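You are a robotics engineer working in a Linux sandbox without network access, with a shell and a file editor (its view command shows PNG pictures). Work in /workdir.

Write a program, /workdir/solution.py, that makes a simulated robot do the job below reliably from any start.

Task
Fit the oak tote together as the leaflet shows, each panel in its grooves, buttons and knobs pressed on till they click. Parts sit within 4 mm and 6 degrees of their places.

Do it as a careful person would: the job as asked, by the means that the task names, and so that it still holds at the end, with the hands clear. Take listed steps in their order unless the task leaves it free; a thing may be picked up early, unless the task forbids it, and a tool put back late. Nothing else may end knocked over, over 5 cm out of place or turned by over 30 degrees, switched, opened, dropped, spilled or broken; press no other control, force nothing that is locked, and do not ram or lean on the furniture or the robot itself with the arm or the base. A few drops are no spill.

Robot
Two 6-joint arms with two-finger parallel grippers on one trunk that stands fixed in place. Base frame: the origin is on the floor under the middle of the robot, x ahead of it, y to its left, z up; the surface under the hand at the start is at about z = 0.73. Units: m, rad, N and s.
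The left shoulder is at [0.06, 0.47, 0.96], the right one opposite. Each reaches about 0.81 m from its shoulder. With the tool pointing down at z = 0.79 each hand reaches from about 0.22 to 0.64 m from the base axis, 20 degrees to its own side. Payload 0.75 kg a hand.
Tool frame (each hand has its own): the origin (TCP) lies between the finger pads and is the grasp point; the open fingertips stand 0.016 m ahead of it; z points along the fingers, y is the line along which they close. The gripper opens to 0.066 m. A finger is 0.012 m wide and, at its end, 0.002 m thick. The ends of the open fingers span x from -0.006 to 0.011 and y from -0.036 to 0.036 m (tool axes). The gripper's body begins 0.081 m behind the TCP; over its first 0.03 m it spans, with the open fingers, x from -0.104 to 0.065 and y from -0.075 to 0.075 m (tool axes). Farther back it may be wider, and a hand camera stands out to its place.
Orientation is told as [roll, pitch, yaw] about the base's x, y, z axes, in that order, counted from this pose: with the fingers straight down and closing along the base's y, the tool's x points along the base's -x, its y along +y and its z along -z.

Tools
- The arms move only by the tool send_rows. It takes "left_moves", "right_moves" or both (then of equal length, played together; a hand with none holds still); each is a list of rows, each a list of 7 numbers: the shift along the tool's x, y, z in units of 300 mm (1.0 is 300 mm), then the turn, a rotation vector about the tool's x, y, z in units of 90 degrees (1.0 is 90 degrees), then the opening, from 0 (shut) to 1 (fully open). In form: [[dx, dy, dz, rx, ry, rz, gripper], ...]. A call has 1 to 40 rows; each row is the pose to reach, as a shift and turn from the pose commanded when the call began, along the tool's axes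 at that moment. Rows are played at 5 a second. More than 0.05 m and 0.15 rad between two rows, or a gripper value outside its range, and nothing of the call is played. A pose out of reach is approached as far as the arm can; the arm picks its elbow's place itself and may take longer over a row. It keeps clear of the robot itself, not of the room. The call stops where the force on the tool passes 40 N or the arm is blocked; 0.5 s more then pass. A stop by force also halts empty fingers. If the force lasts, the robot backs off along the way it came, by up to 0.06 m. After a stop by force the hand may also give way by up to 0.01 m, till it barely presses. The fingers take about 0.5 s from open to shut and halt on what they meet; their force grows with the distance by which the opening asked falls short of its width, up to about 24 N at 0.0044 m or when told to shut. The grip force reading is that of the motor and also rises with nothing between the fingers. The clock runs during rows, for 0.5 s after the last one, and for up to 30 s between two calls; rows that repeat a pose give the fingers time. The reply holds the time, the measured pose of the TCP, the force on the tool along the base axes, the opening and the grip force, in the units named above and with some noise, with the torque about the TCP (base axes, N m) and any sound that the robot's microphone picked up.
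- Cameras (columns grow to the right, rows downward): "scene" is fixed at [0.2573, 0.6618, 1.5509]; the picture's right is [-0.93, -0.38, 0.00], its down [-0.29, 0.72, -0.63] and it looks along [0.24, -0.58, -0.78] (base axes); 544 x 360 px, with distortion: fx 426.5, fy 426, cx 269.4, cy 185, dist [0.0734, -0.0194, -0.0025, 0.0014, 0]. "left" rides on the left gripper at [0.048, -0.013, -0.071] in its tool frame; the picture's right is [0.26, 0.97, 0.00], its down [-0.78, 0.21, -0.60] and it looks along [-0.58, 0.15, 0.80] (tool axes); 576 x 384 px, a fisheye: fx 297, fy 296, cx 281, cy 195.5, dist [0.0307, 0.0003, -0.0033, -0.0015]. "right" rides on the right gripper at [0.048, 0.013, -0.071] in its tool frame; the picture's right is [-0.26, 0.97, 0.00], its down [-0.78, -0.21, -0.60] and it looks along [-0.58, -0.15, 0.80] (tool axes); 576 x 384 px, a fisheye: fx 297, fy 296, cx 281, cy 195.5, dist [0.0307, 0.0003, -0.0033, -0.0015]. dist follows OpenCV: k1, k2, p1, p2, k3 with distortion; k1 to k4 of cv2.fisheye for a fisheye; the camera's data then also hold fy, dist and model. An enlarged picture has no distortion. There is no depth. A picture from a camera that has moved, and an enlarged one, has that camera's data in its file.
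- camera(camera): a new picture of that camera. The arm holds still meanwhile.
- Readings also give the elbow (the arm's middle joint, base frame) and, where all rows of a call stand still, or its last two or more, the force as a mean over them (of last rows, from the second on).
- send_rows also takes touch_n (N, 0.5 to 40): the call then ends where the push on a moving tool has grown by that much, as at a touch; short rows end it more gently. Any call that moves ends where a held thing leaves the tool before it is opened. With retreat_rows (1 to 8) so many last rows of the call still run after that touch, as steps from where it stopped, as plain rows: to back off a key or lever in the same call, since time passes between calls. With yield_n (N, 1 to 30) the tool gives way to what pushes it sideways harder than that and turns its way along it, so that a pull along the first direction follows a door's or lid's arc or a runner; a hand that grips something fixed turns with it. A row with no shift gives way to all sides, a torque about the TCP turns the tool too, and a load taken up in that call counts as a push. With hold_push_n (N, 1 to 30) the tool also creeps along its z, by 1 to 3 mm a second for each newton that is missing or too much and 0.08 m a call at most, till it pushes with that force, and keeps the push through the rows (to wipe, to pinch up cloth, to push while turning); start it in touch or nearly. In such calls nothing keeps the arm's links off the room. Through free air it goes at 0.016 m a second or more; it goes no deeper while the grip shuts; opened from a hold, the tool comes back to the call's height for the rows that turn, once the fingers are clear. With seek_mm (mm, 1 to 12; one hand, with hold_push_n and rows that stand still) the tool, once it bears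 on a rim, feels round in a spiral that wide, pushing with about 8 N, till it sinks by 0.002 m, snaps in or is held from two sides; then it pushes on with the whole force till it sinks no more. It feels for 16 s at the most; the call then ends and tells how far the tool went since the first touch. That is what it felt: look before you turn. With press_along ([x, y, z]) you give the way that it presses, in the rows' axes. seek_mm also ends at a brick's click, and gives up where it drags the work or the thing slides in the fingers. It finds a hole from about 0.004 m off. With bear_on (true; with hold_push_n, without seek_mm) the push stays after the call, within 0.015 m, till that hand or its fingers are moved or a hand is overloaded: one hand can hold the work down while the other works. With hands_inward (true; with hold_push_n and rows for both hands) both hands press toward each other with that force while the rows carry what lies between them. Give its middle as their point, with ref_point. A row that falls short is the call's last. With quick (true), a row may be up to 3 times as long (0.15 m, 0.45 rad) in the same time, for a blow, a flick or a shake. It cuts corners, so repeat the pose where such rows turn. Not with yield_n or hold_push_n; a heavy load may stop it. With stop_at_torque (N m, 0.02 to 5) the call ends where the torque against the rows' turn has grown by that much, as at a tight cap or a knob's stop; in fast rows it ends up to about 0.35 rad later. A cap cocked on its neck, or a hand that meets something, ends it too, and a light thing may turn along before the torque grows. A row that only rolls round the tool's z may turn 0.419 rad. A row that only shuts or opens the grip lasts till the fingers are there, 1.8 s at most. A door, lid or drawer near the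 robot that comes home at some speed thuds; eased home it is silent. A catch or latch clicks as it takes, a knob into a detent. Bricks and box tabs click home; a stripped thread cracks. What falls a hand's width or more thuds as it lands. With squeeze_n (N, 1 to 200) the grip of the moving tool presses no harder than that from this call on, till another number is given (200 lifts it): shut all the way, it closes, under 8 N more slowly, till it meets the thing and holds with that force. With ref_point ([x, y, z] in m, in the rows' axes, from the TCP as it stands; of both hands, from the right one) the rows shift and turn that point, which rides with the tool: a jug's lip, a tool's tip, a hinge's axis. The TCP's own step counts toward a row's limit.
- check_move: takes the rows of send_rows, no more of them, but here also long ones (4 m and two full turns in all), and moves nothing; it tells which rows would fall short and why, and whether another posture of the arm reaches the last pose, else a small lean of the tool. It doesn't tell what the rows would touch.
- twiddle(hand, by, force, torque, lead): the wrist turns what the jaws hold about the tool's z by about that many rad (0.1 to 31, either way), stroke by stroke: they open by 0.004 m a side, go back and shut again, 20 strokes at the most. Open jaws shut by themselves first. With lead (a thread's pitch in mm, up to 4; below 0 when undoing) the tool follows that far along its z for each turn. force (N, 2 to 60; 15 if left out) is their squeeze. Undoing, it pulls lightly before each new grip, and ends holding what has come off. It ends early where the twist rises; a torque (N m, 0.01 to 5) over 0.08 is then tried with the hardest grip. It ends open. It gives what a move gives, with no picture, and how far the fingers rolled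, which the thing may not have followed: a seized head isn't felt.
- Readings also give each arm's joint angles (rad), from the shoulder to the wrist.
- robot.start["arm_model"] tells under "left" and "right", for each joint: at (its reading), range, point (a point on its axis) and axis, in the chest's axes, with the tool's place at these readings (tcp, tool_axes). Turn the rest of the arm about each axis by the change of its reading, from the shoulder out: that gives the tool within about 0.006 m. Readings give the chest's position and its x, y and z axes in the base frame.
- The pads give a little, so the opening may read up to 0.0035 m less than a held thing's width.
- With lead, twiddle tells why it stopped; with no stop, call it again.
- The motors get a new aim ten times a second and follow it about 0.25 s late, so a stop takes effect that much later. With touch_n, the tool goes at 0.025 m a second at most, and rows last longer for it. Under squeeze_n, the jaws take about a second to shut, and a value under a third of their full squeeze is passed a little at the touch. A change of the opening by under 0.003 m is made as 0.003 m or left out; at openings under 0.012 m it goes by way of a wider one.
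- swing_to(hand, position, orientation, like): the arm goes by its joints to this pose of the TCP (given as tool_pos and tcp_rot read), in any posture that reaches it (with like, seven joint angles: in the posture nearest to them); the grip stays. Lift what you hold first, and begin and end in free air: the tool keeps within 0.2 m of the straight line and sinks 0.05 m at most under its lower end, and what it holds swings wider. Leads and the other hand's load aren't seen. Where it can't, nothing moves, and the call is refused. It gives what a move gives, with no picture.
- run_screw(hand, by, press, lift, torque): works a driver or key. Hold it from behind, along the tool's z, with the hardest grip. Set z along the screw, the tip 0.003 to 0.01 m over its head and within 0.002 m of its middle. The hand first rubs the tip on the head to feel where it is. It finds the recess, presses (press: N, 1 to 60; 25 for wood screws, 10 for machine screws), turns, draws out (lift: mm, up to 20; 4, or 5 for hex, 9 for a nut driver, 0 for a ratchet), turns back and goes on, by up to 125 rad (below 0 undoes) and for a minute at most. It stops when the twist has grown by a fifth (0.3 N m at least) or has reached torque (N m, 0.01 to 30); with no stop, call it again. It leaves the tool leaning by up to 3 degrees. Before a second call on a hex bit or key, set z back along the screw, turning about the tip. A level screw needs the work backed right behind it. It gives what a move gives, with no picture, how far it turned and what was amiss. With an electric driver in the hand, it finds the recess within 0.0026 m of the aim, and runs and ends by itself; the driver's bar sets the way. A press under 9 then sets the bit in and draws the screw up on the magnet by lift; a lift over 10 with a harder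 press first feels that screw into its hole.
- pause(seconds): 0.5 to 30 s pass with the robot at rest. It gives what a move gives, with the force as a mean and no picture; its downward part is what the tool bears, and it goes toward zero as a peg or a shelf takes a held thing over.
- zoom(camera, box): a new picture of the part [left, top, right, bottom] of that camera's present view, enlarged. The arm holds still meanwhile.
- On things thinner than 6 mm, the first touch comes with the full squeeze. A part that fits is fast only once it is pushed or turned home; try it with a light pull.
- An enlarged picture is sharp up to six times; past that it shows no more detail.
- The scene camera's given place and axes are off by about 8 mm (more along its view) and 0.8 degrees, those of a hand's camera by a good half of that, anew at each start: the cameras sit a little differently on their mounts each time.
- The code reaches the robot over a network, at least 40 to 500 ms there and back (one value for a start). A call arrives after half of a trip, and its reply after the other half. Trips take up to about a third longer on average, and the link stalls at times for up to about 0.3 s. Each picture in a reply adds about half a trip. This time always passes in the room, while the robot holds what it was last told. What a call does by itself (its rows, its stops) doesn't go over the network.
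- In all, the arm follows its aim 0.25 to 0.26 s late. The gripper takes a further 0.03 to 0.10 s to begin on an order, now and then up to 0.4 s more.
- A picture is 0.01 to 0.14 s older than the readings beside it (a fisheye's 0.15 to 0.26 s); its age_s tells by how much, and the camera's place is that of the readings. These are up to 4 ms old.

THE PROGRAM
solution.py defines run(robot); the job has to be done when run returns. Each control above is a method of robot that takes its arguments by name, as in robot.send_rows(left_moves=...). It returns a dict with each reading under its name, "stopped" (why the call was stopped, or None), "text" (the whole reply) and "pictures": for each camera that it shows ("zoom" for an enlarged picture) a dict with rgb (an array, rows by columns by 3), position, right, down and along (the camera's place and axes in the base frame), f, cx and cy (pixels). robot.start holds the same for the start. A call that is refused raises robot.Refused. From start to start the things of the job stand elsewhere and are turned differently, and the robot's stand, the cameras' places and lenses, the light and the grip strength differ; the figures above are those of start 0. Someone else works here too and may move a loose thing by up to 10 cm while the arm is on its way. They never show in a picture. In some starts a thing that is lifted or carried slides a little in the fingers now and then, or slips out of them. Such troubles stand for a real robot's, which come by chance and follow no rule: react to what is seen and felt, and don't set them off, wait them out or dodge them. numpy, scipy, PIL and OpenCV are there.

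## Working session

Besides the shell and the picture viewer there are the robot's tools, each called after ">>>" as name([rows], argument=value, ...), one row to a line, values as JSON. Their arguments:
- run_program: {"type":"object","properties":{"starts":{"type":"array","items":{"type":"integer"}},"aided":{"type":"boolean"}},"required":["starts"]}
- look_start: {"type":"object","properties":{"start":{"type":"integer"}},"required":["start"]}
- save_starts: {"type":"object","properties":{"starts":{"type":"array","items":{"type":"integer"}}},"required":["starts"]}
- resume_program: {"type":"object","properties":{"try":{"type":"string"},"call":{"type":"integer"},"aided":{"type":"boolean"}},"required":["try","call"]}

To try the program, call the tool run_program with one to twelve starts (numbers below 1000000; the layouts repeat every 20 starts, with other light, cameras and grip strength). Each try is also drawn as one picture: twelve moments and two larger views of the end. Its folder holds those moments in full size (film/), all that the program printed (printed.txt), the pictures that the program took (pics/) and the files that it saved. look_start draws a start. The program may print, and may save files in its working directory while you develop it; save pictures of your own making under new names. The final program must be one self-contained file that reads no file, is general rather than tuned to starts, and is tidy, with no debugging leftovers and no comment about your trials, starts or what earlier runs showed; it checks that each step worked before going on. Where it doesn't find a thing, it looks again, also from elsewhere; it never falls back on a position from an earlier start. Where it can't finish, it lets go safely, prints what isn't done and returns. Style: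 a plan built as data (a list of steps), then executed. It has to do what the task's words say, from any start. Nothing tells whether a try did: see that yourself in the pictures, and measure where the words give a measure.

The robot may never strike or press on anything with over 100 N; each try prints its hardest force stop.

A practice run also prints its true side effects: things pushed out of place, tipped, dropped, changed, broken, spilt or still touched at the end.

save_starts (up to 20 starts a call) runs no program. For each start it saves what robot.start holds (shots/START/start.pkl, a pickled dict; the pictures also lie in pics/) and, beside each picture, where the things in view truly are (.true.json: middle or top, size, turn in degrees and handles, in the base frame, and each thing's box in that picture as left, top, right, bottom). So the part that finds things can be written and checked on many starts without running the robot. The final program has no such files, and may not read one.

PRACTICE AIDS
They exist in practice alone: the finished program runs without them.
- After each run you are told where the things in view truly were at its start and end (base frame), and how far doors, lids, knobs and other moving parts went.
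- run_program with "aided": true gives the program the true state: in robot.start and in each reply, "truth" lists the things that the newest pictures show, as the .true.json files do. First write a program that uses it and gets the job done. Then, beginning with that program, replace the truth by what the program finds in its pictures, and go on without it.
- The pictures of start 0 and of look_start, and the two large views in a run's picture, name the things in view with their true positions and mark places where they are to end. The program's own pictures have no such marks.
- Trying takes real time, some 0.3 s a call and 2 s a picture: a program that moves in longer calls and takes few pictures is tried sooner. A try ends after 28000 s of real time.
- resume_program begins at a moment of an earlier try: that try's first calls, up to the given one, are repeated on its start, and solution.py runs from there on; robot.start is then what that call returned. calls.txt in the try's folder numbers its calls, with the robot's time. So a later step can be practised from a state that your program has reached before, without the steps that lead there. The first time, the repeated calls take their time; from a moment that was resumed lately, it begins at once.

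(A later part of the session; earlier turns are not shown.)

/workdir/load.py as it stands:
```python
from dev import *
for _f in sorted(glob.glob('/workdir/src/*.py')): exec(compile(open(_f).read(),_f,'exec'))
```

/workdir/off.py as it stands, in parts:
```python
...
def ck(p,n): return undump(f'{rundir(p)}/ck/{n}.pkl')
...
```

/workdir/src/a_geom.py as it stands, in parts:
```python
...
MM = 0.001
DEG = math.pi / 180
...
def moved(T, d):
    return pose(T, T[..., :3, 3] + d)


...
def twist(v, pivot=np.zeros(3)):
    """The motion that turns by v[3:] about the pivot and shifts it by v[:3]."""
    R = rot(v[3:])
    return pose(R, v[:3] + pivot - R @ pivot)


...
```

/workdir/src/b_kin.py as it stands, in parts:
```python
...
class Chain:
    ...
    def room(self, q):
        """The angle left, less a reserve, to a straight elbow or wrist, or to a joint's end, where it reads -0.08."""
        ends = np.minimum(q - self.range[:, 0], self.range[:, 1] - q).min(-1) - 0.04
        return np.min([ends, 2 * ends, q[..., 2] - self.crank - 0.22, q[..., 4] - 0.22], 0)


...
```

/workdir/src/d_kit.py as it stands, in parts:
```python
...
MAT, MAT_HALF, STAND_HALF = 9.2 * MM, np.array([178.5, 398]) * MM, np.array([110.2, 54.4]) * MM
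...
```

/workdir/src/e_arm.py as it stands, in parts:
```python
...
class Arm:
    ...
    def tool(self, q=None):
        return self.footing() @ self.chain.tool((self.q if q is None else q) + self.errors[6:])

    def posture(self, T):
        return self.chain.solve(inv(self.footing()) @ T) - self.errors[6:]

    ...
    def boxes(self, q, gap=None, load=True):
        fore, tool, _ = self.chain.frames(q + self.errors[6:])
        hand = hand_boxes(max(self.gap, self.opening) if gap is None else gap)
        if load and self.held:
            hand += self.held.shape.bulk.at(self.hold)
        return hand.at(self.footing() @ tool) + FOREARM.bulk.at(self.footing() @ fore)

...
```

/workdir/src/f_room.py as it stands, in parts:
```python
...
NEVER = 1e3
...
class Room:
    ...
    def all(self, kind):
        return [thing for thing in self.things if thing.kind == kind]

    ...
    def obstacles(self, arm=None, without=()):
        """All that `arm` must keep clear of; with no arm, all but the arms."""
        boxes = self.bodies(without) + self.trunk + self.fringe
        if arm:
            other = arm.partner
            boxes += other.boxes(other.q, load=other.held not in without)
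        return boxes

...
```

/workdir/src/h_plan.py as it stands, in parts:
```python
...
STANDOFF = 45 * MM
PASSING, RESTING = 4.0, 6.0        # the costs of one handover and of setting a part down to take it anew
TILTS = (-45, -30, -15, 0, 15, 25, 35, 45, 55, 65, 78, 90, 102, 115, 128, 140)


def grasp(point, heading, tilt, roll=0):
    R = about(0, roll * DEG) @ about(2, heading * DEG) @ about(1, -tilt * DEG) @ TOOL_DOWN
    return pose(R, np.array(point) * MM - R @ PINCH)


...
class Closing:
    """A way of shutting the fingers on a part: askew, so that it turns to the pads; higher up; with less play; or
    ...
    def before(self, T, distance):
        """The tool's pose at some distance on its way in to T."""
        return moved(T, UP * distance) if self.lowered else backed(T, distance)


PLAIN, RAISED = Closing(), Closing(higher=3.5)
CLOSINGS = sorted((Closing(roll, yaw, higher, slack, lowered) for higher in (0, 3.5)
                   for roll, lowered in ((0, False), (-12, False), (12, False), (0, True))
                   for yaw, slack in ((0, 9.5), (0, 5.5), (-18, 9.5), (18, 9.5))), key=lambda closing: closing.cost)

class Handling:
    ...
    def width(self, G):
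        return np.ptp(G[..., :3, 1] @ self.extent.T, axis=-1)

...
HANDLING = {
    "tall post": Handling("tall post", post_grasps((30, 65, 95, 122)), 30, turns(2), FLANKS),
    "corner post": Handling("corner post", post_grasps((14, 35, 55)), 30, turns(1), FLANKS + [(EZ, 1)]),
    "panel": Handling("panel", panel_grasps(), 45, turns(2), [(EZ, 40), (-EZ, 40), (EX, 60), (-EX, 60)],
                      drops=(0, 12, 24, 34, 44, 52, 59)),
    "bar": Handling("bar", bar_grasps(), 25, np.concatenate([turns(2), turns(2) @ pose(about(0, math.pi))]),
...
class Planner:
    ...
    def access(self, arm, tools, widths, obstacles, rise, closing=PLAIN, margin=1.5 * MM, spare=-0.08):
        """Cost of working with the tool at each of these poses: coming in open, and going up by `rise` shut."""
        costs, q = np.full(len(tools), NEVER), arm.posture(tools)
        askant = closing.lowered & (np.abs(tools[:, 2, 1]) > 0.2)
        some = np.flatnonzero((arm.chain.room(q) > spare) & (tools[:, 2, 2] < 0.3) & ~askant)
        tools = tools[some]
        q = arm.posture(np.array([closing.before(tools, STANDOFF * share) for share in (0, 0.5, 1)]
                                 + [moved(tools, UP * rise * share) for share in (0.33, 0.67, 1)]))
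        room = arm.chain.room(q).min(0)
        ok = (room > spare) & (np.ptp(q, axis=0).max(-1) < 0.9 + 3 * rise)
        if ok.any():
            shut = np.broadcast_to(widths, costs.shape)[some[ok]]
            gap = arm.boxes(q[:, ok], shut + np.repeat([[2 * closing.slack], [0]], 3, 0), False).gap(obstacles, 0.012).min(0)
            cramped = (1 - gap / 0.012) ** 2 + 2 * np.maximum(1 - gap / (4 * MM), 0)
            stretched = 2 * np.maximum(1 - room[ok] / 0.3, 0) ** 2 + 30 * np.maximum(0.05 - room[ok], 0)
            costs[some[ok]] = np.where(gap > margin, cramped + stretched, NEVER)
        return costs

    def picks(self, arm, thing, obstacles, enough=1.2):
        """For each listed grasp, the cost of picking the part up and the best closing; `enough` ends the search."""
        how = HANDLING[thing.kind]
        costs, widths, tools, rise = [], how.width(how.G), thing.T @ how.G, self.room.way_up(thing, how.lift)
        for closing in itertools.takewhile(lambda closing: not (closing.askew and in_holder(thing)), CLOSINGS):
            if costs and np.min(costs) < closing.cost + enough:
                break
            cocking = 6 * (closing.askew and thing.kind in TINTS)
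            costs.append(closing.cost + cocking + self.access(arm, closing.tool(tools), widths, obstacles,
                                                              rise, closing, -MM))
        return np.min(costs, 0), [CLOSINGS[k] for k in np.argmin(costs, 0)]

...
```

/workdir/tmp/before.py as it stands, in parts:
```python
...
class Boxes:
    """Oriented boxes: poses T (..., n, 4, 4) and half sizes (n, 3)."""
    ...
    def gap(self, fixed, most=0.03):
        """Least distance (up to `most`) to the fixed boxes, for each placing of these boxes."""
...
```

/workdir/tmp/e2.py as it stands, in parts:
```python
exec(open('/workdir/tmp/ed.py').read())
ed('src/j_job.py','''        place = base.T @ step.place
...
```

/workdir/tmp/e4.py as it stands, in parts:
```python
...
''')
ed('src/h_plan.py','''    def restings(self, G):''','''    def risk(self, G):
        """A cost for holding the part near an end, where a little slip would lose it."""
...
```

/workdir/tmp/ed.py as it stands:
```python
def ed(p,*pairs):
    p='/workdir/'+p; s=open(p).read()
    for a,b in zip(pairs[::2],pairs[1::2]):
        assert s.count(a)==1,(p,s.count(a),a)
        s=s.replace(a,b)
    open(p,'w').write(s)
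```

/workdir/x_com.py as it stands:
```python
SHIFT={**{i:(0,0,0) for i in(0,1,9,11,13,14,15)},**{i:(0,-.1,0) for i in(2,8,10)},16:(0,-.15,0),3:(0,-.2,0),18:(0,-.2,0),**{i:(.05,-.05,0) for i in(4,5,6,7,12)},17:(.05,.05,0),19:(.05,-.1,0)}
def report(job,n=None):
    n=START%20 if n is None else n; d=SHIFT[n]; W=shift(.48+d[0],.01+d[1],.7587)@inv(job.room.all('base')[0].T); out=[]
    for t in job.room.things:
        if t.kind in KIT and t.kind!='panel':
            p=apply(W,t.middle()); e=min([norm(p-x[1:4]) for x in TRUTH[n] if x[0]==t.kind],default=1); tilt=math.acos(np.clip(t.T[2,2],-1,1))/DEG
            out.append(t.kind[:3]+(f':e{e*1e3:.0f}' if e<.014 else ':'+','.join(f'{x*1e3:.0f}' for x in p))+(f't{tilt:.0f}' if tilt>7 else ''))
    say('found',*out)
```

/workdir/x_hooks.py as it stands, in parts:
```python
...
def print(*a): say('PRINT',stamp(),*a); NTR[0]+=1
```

>>> run_program(starts=[132,134])

```text
start 132: the program ran to its end; ended at 2411 s after 1073 calls; force stops 0; side effects: none; picture: runs/042_start132/film.png
truly, at the start (base frame, m): corner post middle [0.415, 0.393, 0.748], turned 11.0 degrees; corner post middle [0.452, 0.329, 0.752], turned 142.0 degrees; corner post middle [0.636, -0.028, 0.787], turned 1.0 degrees; corner post middle [0.638, 0.178, 0.787], turned 128.0 degrees; tall post middle [0.57, 0.175, 0.835], turned -90.0 degrees; tall post middle [0.57, 0.241, 0.835], turned -90.0 degrees; ply panel middle [0.385, -0.28, 0.778], turned -90.0 degrees; ply panel middle [0.431, -0.28, 0.778], turned -90.0 degrees; ply panel middle [0.477, -0.28, 0.778], turned -90.0 degrees; ply panel middle [0.523, -0.28, 0.778], turned -90.0 degrees; ply panel middle [0.569, -0.28, 0.778], turned -90.0 degrees; ply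 panel middle [0.615, -0.28, 0.778], turned -90.0 degrees; carrying bar middle [0.415, 0.066, 0.749], turned -82.0 degrees; red button middle [0.677, 0.238, 0.748], turned -3.0 degrees; red button middle [0.317, 0.063, 0.744], turned 27.0 degrees; red button middle [0.484, 0.28, 0.748], turned -4.0 degrees
truly, at the end (base frame, m): corner post middle [0.472, 0.076, 0.791], turned -90.0 degrees; corner post middle [0.472, -0.156, 0.791], turned 0.0 degrees; corner post middle [0.588, -0.156, 0.791], turned 90.0 degrees; corner post middle [0.588, 0.076, 0.791], turned -180.0 degrees; tall post middle [0.588, -0.04, 0.835], turned 90.0 degrees; tall post middle [0.472, -0.04, 0.835], turned -90.0 degrees; ply panel middle [0.588, -0.098, 0.794], turned -90.0 degrees; ply panel middle [0.472, 0.019, 0.794], turned -90.0 degrees; ply panel middle [0.472, -0.098, 0.794], turned 90.0 degrees; ply panel middle [0.588, 0.019, 0.794], turned -90.0 degrees; ply panel middle [0.531, 0.076, 0.794], turned 0.0 degrees; ply panel middle [0.531, -0.156, 0.794], turned -180.0 degrees; carrying bar middle [0.529, -0.04, 0.909], turned -180.0 degrees; red button middle [0.472, -0.156, 0.84], turned 148.0 degrees; red button middle [0.588, 0.076, 0.84], turned 143.0 degrees; red button middle [0.472, 0.076, 0.84], turned 8.0 degrees
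DONE [1073 t2411 cpu384 m372] [1]

start 134: the program ran to its end; ended at 2153 s after 1150 calls; force stops 0; side effects: none; picture: runs/042_start134/film.png
truly, at the start (base frame, m): corner post middle [0.485, 0.332, 0.787], turned 103.0 degrees; corner post middle [0.683, 0.207, 0.747], turned -73.0 degrees; corner post middle [0.306, 0.312, 0.787], turned 78.0 degrees; corner post middle [0.349, 0.082, 0.787], turned -26.0 degrees; tall post middle [0.52, 0.225, 0.835], turned -90.0 degrees; tall post middle [0.52, 0.291, 0.835], turned -90.0 degrees; ply panel middle [0.335, -0.23, 0.778], turned -90.0 degrees; ply panel middle [0.381, -0.23, 0.778], turned -90.0 degrees; ply panel middle [0.427, -0.23, 0.778], turned -90.0 degrees; ply panel middle [0.473, -0.23, 0.778], turned -90.0 degrees; ply panel middle [0.519, -0.23, 0.778], turned -90.0 degrees; ply panel middle [0.565, -0.23, 0.778], turned -90.0 degrees; carrying bar middle [0.297, -0.028, 0.749], turned -79.0 degrees; red button middle [0.606, 0.386, 0.748], turned -141.0 degrees; red button middle [0.592, 0.089, 0.748], turned 173.0 degrees; red button middle [0.588, 0.235, 0.748], turned -65.0 degrees
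truly, at the end (base frame, m): corner post middle [0.538, -0.106, 0.791], turned 90.0 degrees; corner post middle [0.422, -0.106, 0.791], turned 0.0 degrees; corner post middle [0.538, 0.126, 0.791], turned 180.0 degrees; corner post middle [0.422, 0.126, 0.791], turned -90.0 degrees; tall post middle [0.422, 0.01, 0.835], turned -90.0 degrees; tall post middle [0.538, 0.01, 0.835], turned -90.0 degrees; ply panel middle [0.48, -0.106, 0.794], turned 0.0 degrees; ply panel middle [0.479, 0.127, 0.794], turned 0.0 degrees; ply panel middle [0.538, 0.069, 0.794], turned -90.0 degrees; ply panel middle [0.538, -0.047, 0.794], turned -90.0 degrees; ply panel middle [0.422, 0.069, 0.794], turned -90.0 degrees; ply panel middle [0.422, -0.048, 0.794], turned -90.0 degrees; carrying bar middle [0.479, 0.01, 0.909], turned 0.0 degrees; red button middle [0.538, -0.106, 0.84], turned -46.0 degrees; red button middle [0.538, 0.126, 0.84], turned 59.0 degrees; red button middle [0.422, -0.106, 0.84], turned -134.0 degrees
DONE [1150 t2153 cpu350 m420] [0]
```

```bash
cd /workdir; grep -nE "knob|PRINT" runs/042_start132/out.txt | grep -v CHECKPOINT | cut -c1-200; cat off.py; ls runs/041_start132/film; ls runs/041_start132/pics | wc -l
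```

```text
58:[170 t456 cpu99 m372] sight knob [1.2 1.4 0.6] 1deg tilt 95 0.45 v[30, 31, 32]
365:PRINT [764 t1756 cpu289 m372] near left button: the button has slipped in the fingers
441:STEP 17 far knob [913 t2096 cpu343 m372]
443:[920 t2116 cpu346 m372] sight knob [0.3 0.5 0.1] 2deg tilt 1 0.62 v[263, 264, 265]
445:[920 t2116 cpu346 m372] pick right knob [ 403. -165.  739.] p[ 0.  0. 15.] az0 t40   room 0.32
461:[956 t2184 cpu355 m372] push knob 30
469:STEP 18 near knob [987 t2226 cpu356 m372]
471:[987 t2226 cpu364 m372] pick right knob [ 697. -184.  745.] p[ 0.  0. 11.] az0 t138   LOWERED room -0.00
480:[1009 t2288 cpu368 m372] sight knob [ 1.8 -3.6 -0.6] 5deg tilt 95 0.51 v[284, 285, 286]
482:[1009 t2288 cpu369 m372] pick right knob [ 346. -154.  754.] p[ 0.  0. 15.] az0 t50   room 0.22
498:[1048 t2363 cpu383 m372] push knob 30
# offline use of checkpoints / looks: from off import *
from load import *
import builtins
_src=open('/workdir/x_dbg.py').read().replace("open('out.txt','w')","sys.stdout").replace("cv2.imwrite(f'v{","cv2.imwrite(f'/workdir/tmp/v{")
for _c in list(globals().values()):
    if isinstance(_c,type) and _c.__name__ in globals() and _c.__module__=='load': _c.__module__=__name__
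import load as _l
exec(compile(_src,'x_dbg','exec'),_l.__dict__); exec(open('/workdir/x_truth.py').read()+open('/workdir/x_com.py').read(),_l.__dict__)
from load import *
def rundir(p): return last(int(p)) if p[0]=='-' else sorted(glob.glob(f'/workdir/runs/{p}*'))[0]
def ck(p,n): return undump(f'{rundir(p)}/ck/{n}.pkl')
def lk(p,n): return undump(f'{rundir(p)}/looks/{n}.pkl')
def pic_at(p,call,arm):
    """the picture of a call of a run, as that arm's"""
    d=rundir(p); im=cv2.imread(f'{d}/v{call:03d}.jpg')[40:,:,::-1].astype(float); best=None
    for f in glob.glob(f'{d}/pics/*_zoom.png'):
        if f not in _TH: _TH[f]=cv2.resize(cv2.imread(f)[40:,:,::-1],(24,24),interpolation=cv2.INTER_AREA).astype(float)
    t=cv2.resize(im,(24,24),interpolation=cv2.INTER_AREA); f=min((f for f in _TH if f.startswith(d)),key=lambda f:np.abs(_TH[f]-t).sum())
    data=json.load(open(f[:-3]+'json')); data['rgb']=cv2.imread(f)[...,::-1]; pic=Picture(data)
    pic.arm,pic.gap,pic.q=arm,arm.gap,arm.chain.solve(pic.T@inv(arm.told_mount)); arm.correct(pic); return pic
_TH={}
00_0s.png
01_62s.png
02_121s.png
03_235s.png
04_352s.png
05_547s.png
06_769s.png
07_1123s.png
08_1312s.png
09_1617s.png
10_1891s.png
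11_2270s.png
624
```

View /workdir/runs/041_start132/film.png

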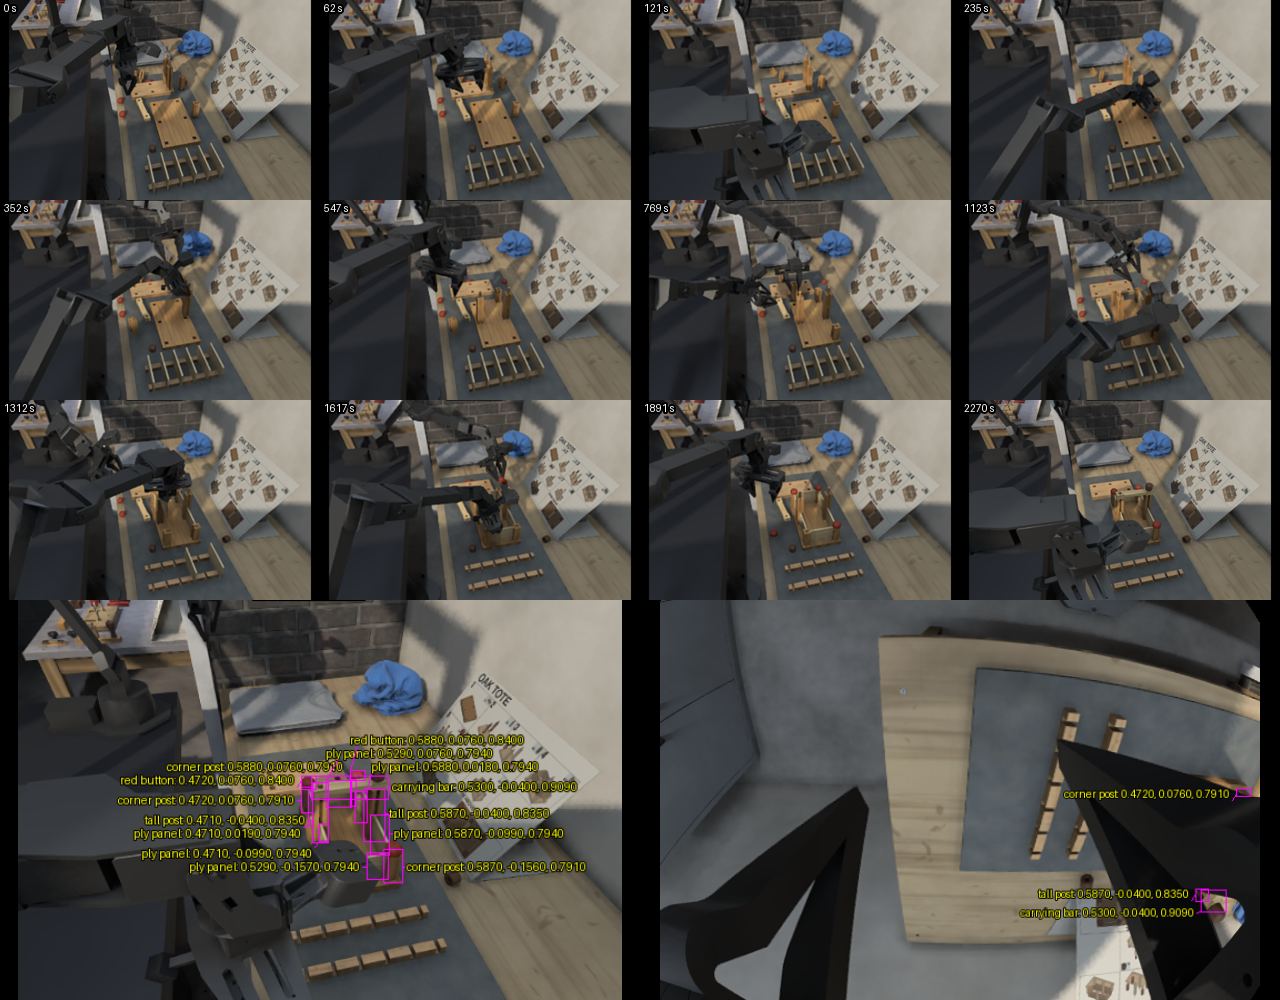

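```bash
cd /workdir; export OMP_NUM_THREADS=1 OPENBLAS_NUM_THREADS=1; sed -n 469,483p runs/042_start132/out.txt | cut -c1-200; cat src/b_kin.py | sed -n 1,70p; cat > t_k1.py <<'EOF'
from off import *
job=ck('042_start132',987); room=job.room; arm=room.arms[1]
knob=[t for t in room.all('knob') if not t.placed][0]; T0=knob.T.copy()
print(np.round(T0,3), np.round(room.furniture.T[-1],3), arm.errors.round(3))
how=HANDLING['knob']
for d in [(0,0,0),(3,0,0),(6,0,0),(-3,0,0),(0,0,-2),(0,0,2),(0,4,0),(0,-4,0)]:
    knob.T=moved(T0,np.array(d)*MM)
    c,cl=job.planner.picks(arm,knob,room.obstacles(without=[knob]),-20)
    g=np.argsort(c)[:3]
    print(d,(c<NEVER).sum(),[(round(c[k],1),k,cl[k].lowered,round(cl[k].higher/MM,1),round(cl[k].slack/MM,1)) for k in g])
EOF
python t_k1.py
```

```text
STEP 18 near knob [987 t2226 cpu356 m372]
[987 t2226 cpu356 m372] CHECKPOINT near knob
[987 t2226 cpu364 m372] pick right knob [ 697. -184.  745.] p[ 0.  0. 11.] az0 t138   LOWERED room -0.00
  see v281 [-0.8 -0.4  0.4  0.2 -0.3 -0.3] 0.51/17
  shut [-0.4 -0.6  0.4 -0.2  0.1  0.4] F[-14.8, -7.2, 4.3] gap 46.0
  hold v282 own  [-0.4  0.  -0.  -0.6 -2.6 -0.3] 0.50/9 0.50/10 gap 25.7
[995 t2251 cpu365 m372] CHECKPOINT near knob
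[995 t2251 cpu366 m372] set down right at [ 346. -148.  760.] lying lean
  hold v283 own  [ 0.1 -0.   0.1 -0.2 -0.2 -0. ] 0.54/11 0.56/11 gap 25.7
  let go at [ 342.9 -148.5  759.6] [  55.2 -137.3] F[-3.2, -4.0, 3.8] gap 25.7
[1002 t2271 cpu368 m372] CHECKPOINT near knob
[1009 t2288 cpu368 m372] sight knob [ 1.8 -3.6 -0.6] 5deg tilt 95 0.51 v[284, 285, 286]
[1009 t2288 cpu368 m372] CHECKPOINT near knob
[1009 t2288 cpu369 m372] pick right knob [ 346. -154.  754.] p[ 0.  0. 15.] az0 t50   room 0.22
  see v287 [0.3 0.9 1.6 1.3 0.6 0.6] 0.75/17


# --------------------------------------------------------------------------------------
# Kinematics of one arm (waist, shoulder, elbow, ball wrist) and distances between boxes
# --------------------------------------------------------------------------------------
JOINTS = [0, 1, 3, 4, 5, 6]


class Chain:
    """All methods take arrays of postures or poses as well as single ones."""

    def __init__(self, model, chest):
        at = np.array(model["at"])[JOINTS]
        points = np.array(model["point"])[JOINTS] + chest
        axes = unit(np.array(model["axis"])[JOINTS])
        self.range = np.array(model["range"])[JOINTS]
        self.shoulder = points[1]
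        self.upper, self.fore = norm(points[2] - points[1]), norm(points[4] - points[2])
        self.hand = norm(np.array(model["tcp"]) + chest - points[4])
        self.crank = math.asin(np.dot(np.cross(EZ, unit(points[2] - points[1])), axes[1])) - at[1]
        self.sense = float(np.sign(axes[0][2]))

    def frames(self, q):
        """Poses of the forearm (at the elbow) and of the tool, and the six joints' axes."""
        q = np.asarray(q, float)
        R0 = about(2, self.sense * q[..., 0])
        R1 = R0 @ about(1, q[..., 1] + self.crank)
        R2 = R0 @ about(1, q[..., 1] + q[..., 2])
        R3 = R2 @ about(2, self.sense * q[..., 3])
        R4 = R3 @ about(1, q[..., 4])
        R5 = R4 @ about(2, self.sense * q[..., 5])
        elbow = self.shoulder + R1[..., 2] * self.upper
        tcp = elbow + R2[..., 2] * self.fore + R5[..., 2] * self.hand
        axes = [R0[..., 2] * self.sense, R0[..., 1], R0[..., 1], R2[..., 2] * self.sense, R3[..., 1],
                R4[..., 2] * self.sense]
        return pose(R2, elbow), pose(R5, tcp), np.stack(axes, -2)

    def tool(self, q):
        return self.frames(q)[1]

    def jacobian(self, q):
        """How each joint moves the tool: shift of the TCP and turn, in base axes."""
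        fore, tool, axes = self.frames(q)
        wrist = tool[:3, 3] - tool[:3, 2] * self.hand
        points = np.array([self.shoulder, self.shoulder, fore[:3, 3], wrist, wrist, wrist])
        return np.vstack([np.cross(axes, tool[:3, 3] - points).T, axes.T])

    def solve(self, T):
        """Joint angles for tool poses; a pose beyond reach gives a straight elbow."""
        w = T[..., :3, 3] - self.hand * T[..., :3, 2] - self.shoulder
        a, b = self.upper, self.fore
        d = np.clip(np.linalg.norm(w, axis=-1), 0.05, a + b - 1e-9)
        bend = math.pi - np.arccos((a * a + b * b - d * d) / (2 * a * b))
        lean = (np.arctan2(np.hypot(w[..., 0], w[..., 1]), w[..., 2])
                - np.arccos((a * a + d * d - b * b) / (2 * a * d)))
        heading = np.arctan2(w[..., 1], w[..., 0])
        M = np.swapaxes(about(2, heading) @ about(1, lean + bend), -1, -2) @ T[..., :3, :3]
        return np.stack([heading * self.sense, lean - self.crank, bend + self.crank,
                         np.arctan2(M[..., 1, 2], M[..., 0, 2]) * self.sense, np.arccos(np.clip(M[..., 2, 2], -1, 1)),
                         np.arctan2(M[..., 2, 1], -M[..., 2, 0]) * self.sense], -1)

    def room(self, q):
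        """The angle left, less a reserve, to a straight elbow or wrist, or to a joint's end, where it reads -0.08."""
        ends = np.minimum(q - self.range[:, 0], self.range[:, 1] - q).min(-1) - 0.04
        return np.min([ends, 2 * ends, q[..., 2] - self.crank - 0.22, q[..., 4] - 0.22], 0)


class Boxes:
    """Oriented boxes: poses T (..., n, 4, 4) and half sizes (n, 3)."""

[[-0.1 -0.3  0.9  0.7]
 [-0.   1.   0.3 -0.2]
 [-1.  -0.  -0.1  0.7]
 [ 0.   0.   0.   1. ]] [[ 0.9  0.1  0.5  0.9]
 [-0.1  1.  -0.   0. ]
 [-0.5 -0.   0.9  0.8]
 [ 0.   0.   0.   1. ]] [-0.  0. -0.  0. -0.  0.  0. -0.  0. -0.  0. -0.]
(0, 0, 0) 2 [(np.float64(9.4), np.int64(178), True, 0.0, 9.5), (np.float64(20.0), np.int64(192), False, 3.5, 9.5), (np.float64(1000.0), np.int64(472), False, 0.0, 9.5)]
(3, 0, 0) 2 [(np.float64(9.8), np.int64(178), True, 3.5, 9.5), (np.float64(17.9), np.int64(192), True, 0.0, 9.5), (np.float64(1000.0), np.int64(472), False, 0.0, 9.5)]
(6, 0, 0) 2 [(np.float64(10.6), np.int64(178), True, 3.5, 9.5), (np.float64(17.0), np.int64(192), True, 3.5, 9.5), (np.float64(1000.0), np.int64(472), False, 0.0, 9.5)]
(-3, 0, 0) 0 [(np.float64(1000.0), np.int64(0), False, 0.0, 9.5), (np.float64(1000.0), np.int64(1), False, 0.0, 9.5), (np.float64(1000.0), np.int64(2), False, 0.0, 9.5)]
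(0, 0, -2) 1 [(np.float64(9.6), np.int64(178), True, 3.5, 9.5), (np.float64(1000.0), np.int64(472), False, 0.0, 9.5), (np.float64(1000.0), np.int64(473), False, 0.0, 9.5)]
(0, 0, 2) 3 [(np.float64(9.1), np.int64(178), True, 0.0, 9.5), (np.float64(15.7), np.int64(206), False, 3.5, 5.5), (np.float64(18.6), np.int64(192), False, 3.5, 9.5)]
(0, 4, 0) 1 [(np.float64(20.1), np.int64(192), False, 3.5, 9.5), (np.float64(1000.0), np.int64(472), False, 0.0, 9.5), (np.float64(1000.0), np.int64(473), False, 0.0, 9.5)]
(0, -4, 0) 1 [(np.float64(7.5), np.int64(178), True, 3.5, 9.5), (np.float64(1000.0), np.int64(472), False, 0.0, 9.5), (np.float64(1000.0), np.int64(473), False, 0.0, 9.5)]
```

```bash
cd /workdir; export OMP_NUM_THREADS=1 OPENBLAS_NUM_THREADS=1; cat > t_k2.py <<'EOF'
from off import *
np.set_printoptions(precision=3,suppress=True,linewidth=200)
job=ck('042_start132',987); room=job.room; arm=room.arms[1]
knob=[t for t in room.all('knob') if not t.placed][0]; T0=knob.T.copy()
print(T0, room.mat.T[:3,3]+[MAT_HALF[0],0,0], room.table, arm.chain.range[1])
obst=room.obstacles(without=[knob]); how=HANDLING['knob']
for higher in (0,3.5,7):
  for h in (11,15):
    cl=Closing(higher=higher,lowered=True)
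    ts=np.arange(122,152,2)
    G=np.array([grasp((0,0,h),0,t) for t in ts]); tools=cl.tool(T0@G)
    q=arm.posture(np.array([cl.before(tools,STANDOFF*s) for s in (0,.5,1)]))
    print('higher',higher,'h',h,'room',(arm.chain.room(q).min(0)*100).round().astype(int))
    print('                 gap',(arm.boxes(q,how.width(G)+2*cl.slack,False).gap(obst,0.012).min(0)*1000).round().astype(int))
print(ts, q[0,8])
G=grasp((0,0,11),0,138); q=arm.posture(T0@G); B=arm.boxes(q,0.046,False)
for i in range(len(B.half)):
    for j in range(len(obst.half)):
        g=Boxes(B.T[i:i+1],B.half[i:i+1]).gap(Boxes(obst.T[j:j+1],obst.half[j:j+1]),0.012)
        if g<0.005: print(i,B.half[i],j,obst.T[j][:3,3],obst.half[j],round(float(g)*1000,1))
EOF
python t_k2.py
```

```text
[[-0.075 -0.303  0.95   0.697]
 [-0.047  0.953  0.3   -0.184]
 [-0.996 -0.022 -0.086  0.745]
 [ 0.     0.     0.     1.   ]] [ 0.677 -0.042  0.74 ] 0.7306067115254591 [-1.815  1.222]
higher 0 h 11 room [-49 -50 -51 -40 -24 -15  -9  -4   0   1   2  -2  -7 -10 -12]
                 gap [ 0  2  2  1  0  0  0  0  0  0 -1 -3 -3 -3 -7]
higher 0 h 15 room [-49 -50 -51 -52 -34 -22 -15  -9  -5  -2   1   0  -5  -9 -12]
                 gap [-1  2  1  1  1  0  0  0  0  0  0 -2 -2 -4 -7]
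higher 3.5 h 11 room [-48 -49 -50 -37 -22 -14  -7  -3   1   2   3  -1  -6 -10 -12]
                 gap [ 3  5  4  3  0  0  0  0  0  0  0 -2 -3 -3 -4]
higher 3.5 h 15 room [-48 -49 -50 -51 -32 -20 -13  -8  -3   0   1   0  -5  -9 -12]
                 gap [ 3  5  4  4  2  0  0  0  0  0  0  0 -2 -2 -4]
higher 7 h 11 room [-46 -48 -49 -35 -20 -12  -6  -1   1   3   4  -1  -6 -10 -12]
                 gap [ 4  6  5  4  1  0  0  0  0  0  0  0 -2 -3 -4]
higher 7 h 15 room [-46 -48 -49 -50 -30 -19 -11  -6  -2   1   2   1  -5  -9 -12]
                 gap [ 5  6  6  5  3  0  0  0  0  0  0  0 -1 -2 -2]
[122 124 126 128 130 132 134 136 138 140 142 144 146 148 150] [ 0.445  1.19   0.765 -0.24   0.416  0.362]
0 [0.008 0.003 0.004] 0 [0.7   0.    0.365] [0.5   1.    0.365] 1.0
5 [0.008 0.003 0.004] 0 [0.7   0.    0.365] [0.5   1.    0.365] 2.2
11 [0.015 0.028 0.013] 5 [ 0.488 -0.248  0.75 ] [0.13  0.008 0.011] 1.3
14 [0.04  0.042 0.065] 24 [ 0.577 -0.16   0.839] [0.015 0.006 0.009] 3.2
14 [0.04  0.042 0.065] 25 [ 0.577 -0.16   0.839] [0.015 0.006 0.009] -0.3
14 [0.04  0.042 0.065] 26 [ 0.577 -0.16   0.839] [0.015 0.006 0.009] -0.3
14 [0.04  0.042 0.065] 42 [ 0.576 -0.16   0.795] [0.013 0.013 0.036] -0.2
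```

```bash
cd /workdir; export OMP_NUM_THREADS=1 OPENBLAS_NUM_THREADS=1; python - <<'EOF'
exec(open('/workdir/tmp/ed.py').read())
ed('src/h_plan.py','''            cramped = (1 - gap / 0.012) ** 2 + 2 * np.maximum(1 - gap / (4 * MM), 0)
''','''            cramped = (1 - gap / 0.012) ** 2 + 2 * np.maximum(1 - gap / (4 * MM), 0) + GRAZING * (gap < -MM)
''','''                                                              rise, closing, -MM))
''','''                                                              rise, closing, -4 * MM))
''','''PASSING, RESTING = 4.0, 6.0        # the costs of one handover and of setting a part down to take it anew
''','''PASSING, RESTING = 4.0, 6.0        # the costs of one handover and of setting a part down to take it anew
GRAZING = 30.0                     # the cost of a pick at which the roomy boxes round the hand cut into something
''')
EOF
cat load.py; cat > t_k3.py <<'EOF'
from off import *
import load
job=ck('042_start132',987); room=job.room; arm=room.arms[1]
knob=[t for t in room.all('knob') if not t.placed][0]; T0=knob.T.copy()
base=list(CLOSINGS)
def more(rolls): return sorted(base+[Closing(roll,yaw,higher,slack,True) for higher in (0,3.5) for roll in rolls for yaw,slack in ((0,9.5),(0,5.5),(-18,9.5),(18,9.5))],key=lambda c:c.cost)
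for name,cl in (('base',base),('6',more((-6,6))),('12',more((-12,12)))):
    load.CLOSINGS[:]=cl; rng=np.random.default_rng(0); out=[]
    for i in range(16):
        knob.T=twist(np.r_[rng.normal(size=3)*(2.5,2.5,1)*MM,0,0,rng.normal()*5*DEG],T0[:3,3])@T0
        c,cs=job.planner.picks(arm,knob,room.obstacles(without=[knob]),1.2); out.append(int(c.min()))
    print(name,out)
EOF
python t_k3.py
```

```text
from dev import *
for _f in sorted(glob.glob('/workdir/src/*.py')): exec(compile(open(_f).read(),_f,'exec'))
base [8, 7, 8, 19, 7, 9, 16, 41, 8, 14, 7, 7, 7, 8, 17, 15]
6 [8, 7, 8, 19, 7, 9, 15, 15, 8, 14, 7, 7, 7, 8, 15, 14]
12 [8, 7, 8, 19, 7, 9, 16, 16, 8, 14, 7, 7, 7, 8, 17, 15]
```

```bash
cd /workdir; python - <<'EOF'
exec(open('/workdir/tmp/ed.py').read())
ed('src/h_plan.py','''CLOSINGS = sorted((Closing(roll, yaw, higher, slack, lowered) for higher in (0, 3.5)
                   for roll, lowered in ((0, False), (-12, False), (12, False), (0, True))
''','''CLOSINGS = sorted((Closing(roll, yaw, higher, slack, lowered)
                   for higher, roll, lowered in itertools.product((0, 3.5), (0, -12, 12), (False, True))
''')
import cv2,glob,numpy as np
fs=sorted(glob.glob('runs/041_start134/film/*.png')); ims=[cv2.imread(f) for f in fs]; print([f[-12:] for f in fs],ims[0].shape)
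EOF
sed -n 95,175p runs/041_start134/calls.txt | awk '{printf "%s:%s:%s ",$1,$2,substr($4,1,1)}'; cat runs/041_start134/printed.txt
```

```text
['lm/00_0s.png', 'm/01_58s.png', '/02_111s.png', '/03_219s.png', '/04_314s.png', '/05_513s.png', '/06_721s.png', '07_1058s.png', '08_1238s.png', '09_1528s.png', '10_1788s.png', '11_2152s.png'] (400, 640, 3)
95:265.1:s 96:267.1:s 97:267.2:z 98:274.9:s 99:275.0:z 100:277.6:s 101:279.0:s 102:280.0:s 103:281.2:s 104:282.6:s 105:284.1:s 106:286.3:s 107:287.8:s 108:293.0:s 109:298.0:s 110:298.1:z 111:300.3:s 112:302.1:s 113:303.9:s 114:306.0:s 115:306.1:z 116:314.2:s 117:315.6:s 118:319.6:s 119:319.7:z 120:319.9:z 121:326.6:s 122:326.7:z 123:326.9:z 124:329.9:s 125:330.9:s 126:331.9:s 127:332.9:s 128:333.9:s 129:335.6:s 130:336.6:s 131:336.7:z 132:336.8:z 133:340.2:s 134:341.4:s 135:342.8:s 136:343.9:s 137:346.3:s 138:346.4:z 139:346.6:z 140:349.3:s 141:350.3:s 142:357.8:s 143:357.9:z 144:360.3:s 145:362.2:s 146:363.2:s 147:364.2:s 148:366.0:s 149:368.2:s 150:368.4:z 151:383.6:s 152:383.7:z 153:401.7:s 154:406.4:s 155:412.0:s 156:412.1:z 157:412.3:z 158:433.3:s 159:433.4:z 160:440.1:s 161:440.2:z 162:452.7:s 163:456.0:s 164:461.6:s 165:461.7:z 166:461.9:z 167:471.3:s 168:471.4:z 169:476.5:s 170:476.6:z 171:485.4:s 172:487.5:s 173:492.7:s 174:492.8:z 175:493.0:z near tall post: the tall post has slipped in the fingers
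near tall post: the tall post has slipped in the fingers
The tote is fitted together.
```

View /workdir/runs/041_start134/film.png

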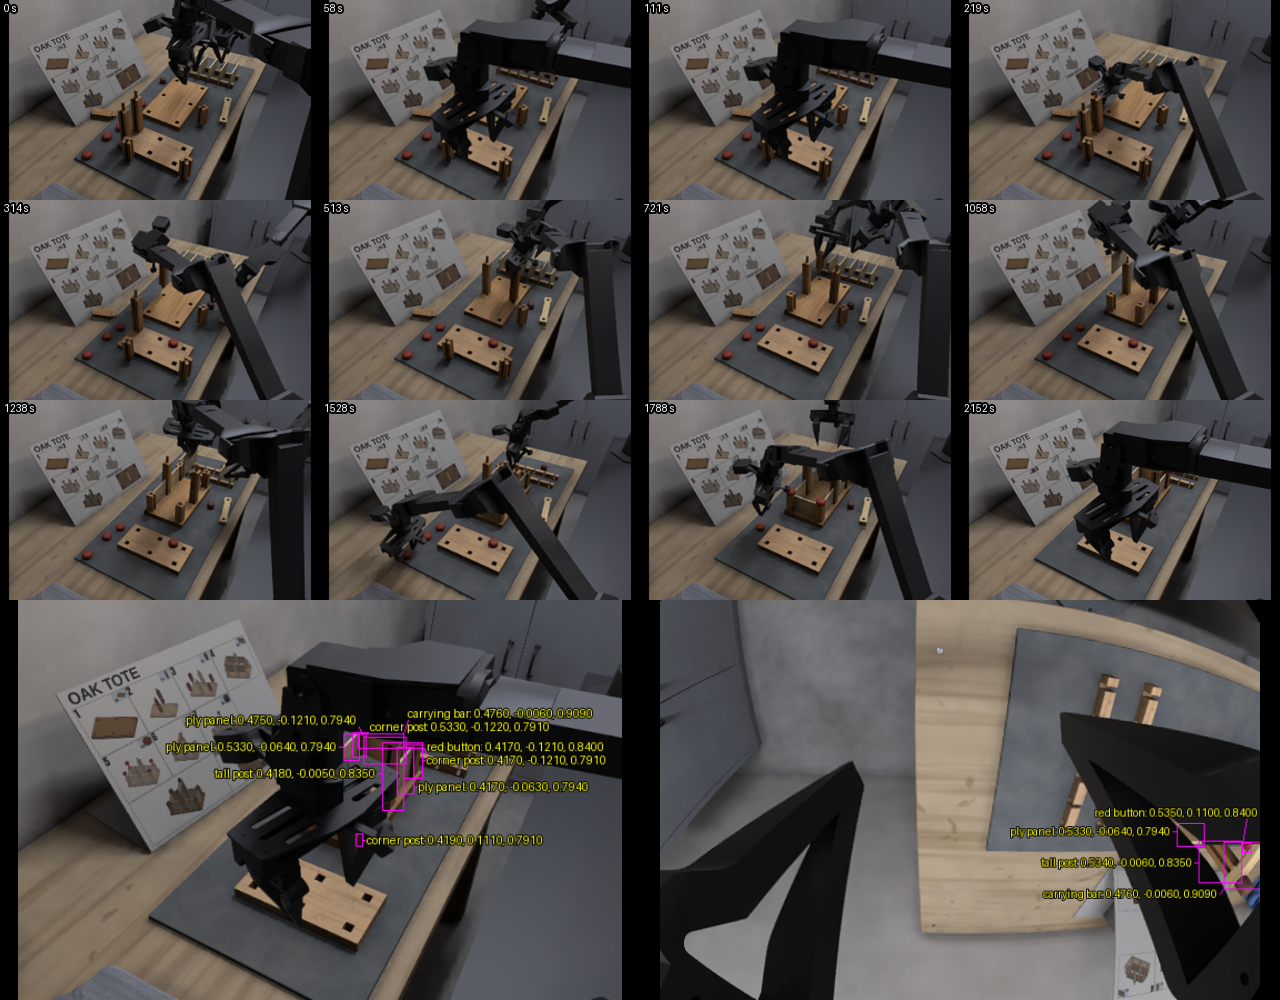

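```bash
cd /workdir; python - <<'EOF'
import cv2,glob,numpy as np
fs=sorted(glob.glob('runs/041_start134/film/*.png'))
row=np.hstack([cv2.resize(cv2.imread(fs[k])[140:280,280:460],None,fx=2,fy=2,interpolation=cv2.INTER_CUBIC) for k in (0,4,5,6)])
ps=sorted(glob.glob('runs/041_start134/pics/*_zoom.png'))
calls=[l.split() for l in open('runs/041_start134/calls.txt')]
zs=[int(c[0]) for c in calls if len(c)>3 and c[3]=='zoom']
ps=sorted(ps,key=lambda p:int(p.split('/')[-1].split('_')[0])); m=dict(zip(zs,ps)); print(len(zs),len(ps))
def t(c):
    im=cv2.resize(cv2.imread(m[c]),(240,240),interpolation=cv2.INTER_AREA); cv2.putText(im,str(c),(3,16),0,.6,(0,255,255),2); return im
sel=[150,152,156,157,159,161,165,166,168,170,174,175]+[z for z in zs if z>175][:6]
cv2.imwrite('tmp/a.png',np.vstack([row]+[np.hstack([t(c) for c in sel[i:i+6]]) for i in (0,6,12)]))
EOF
```

```text
335 335
```

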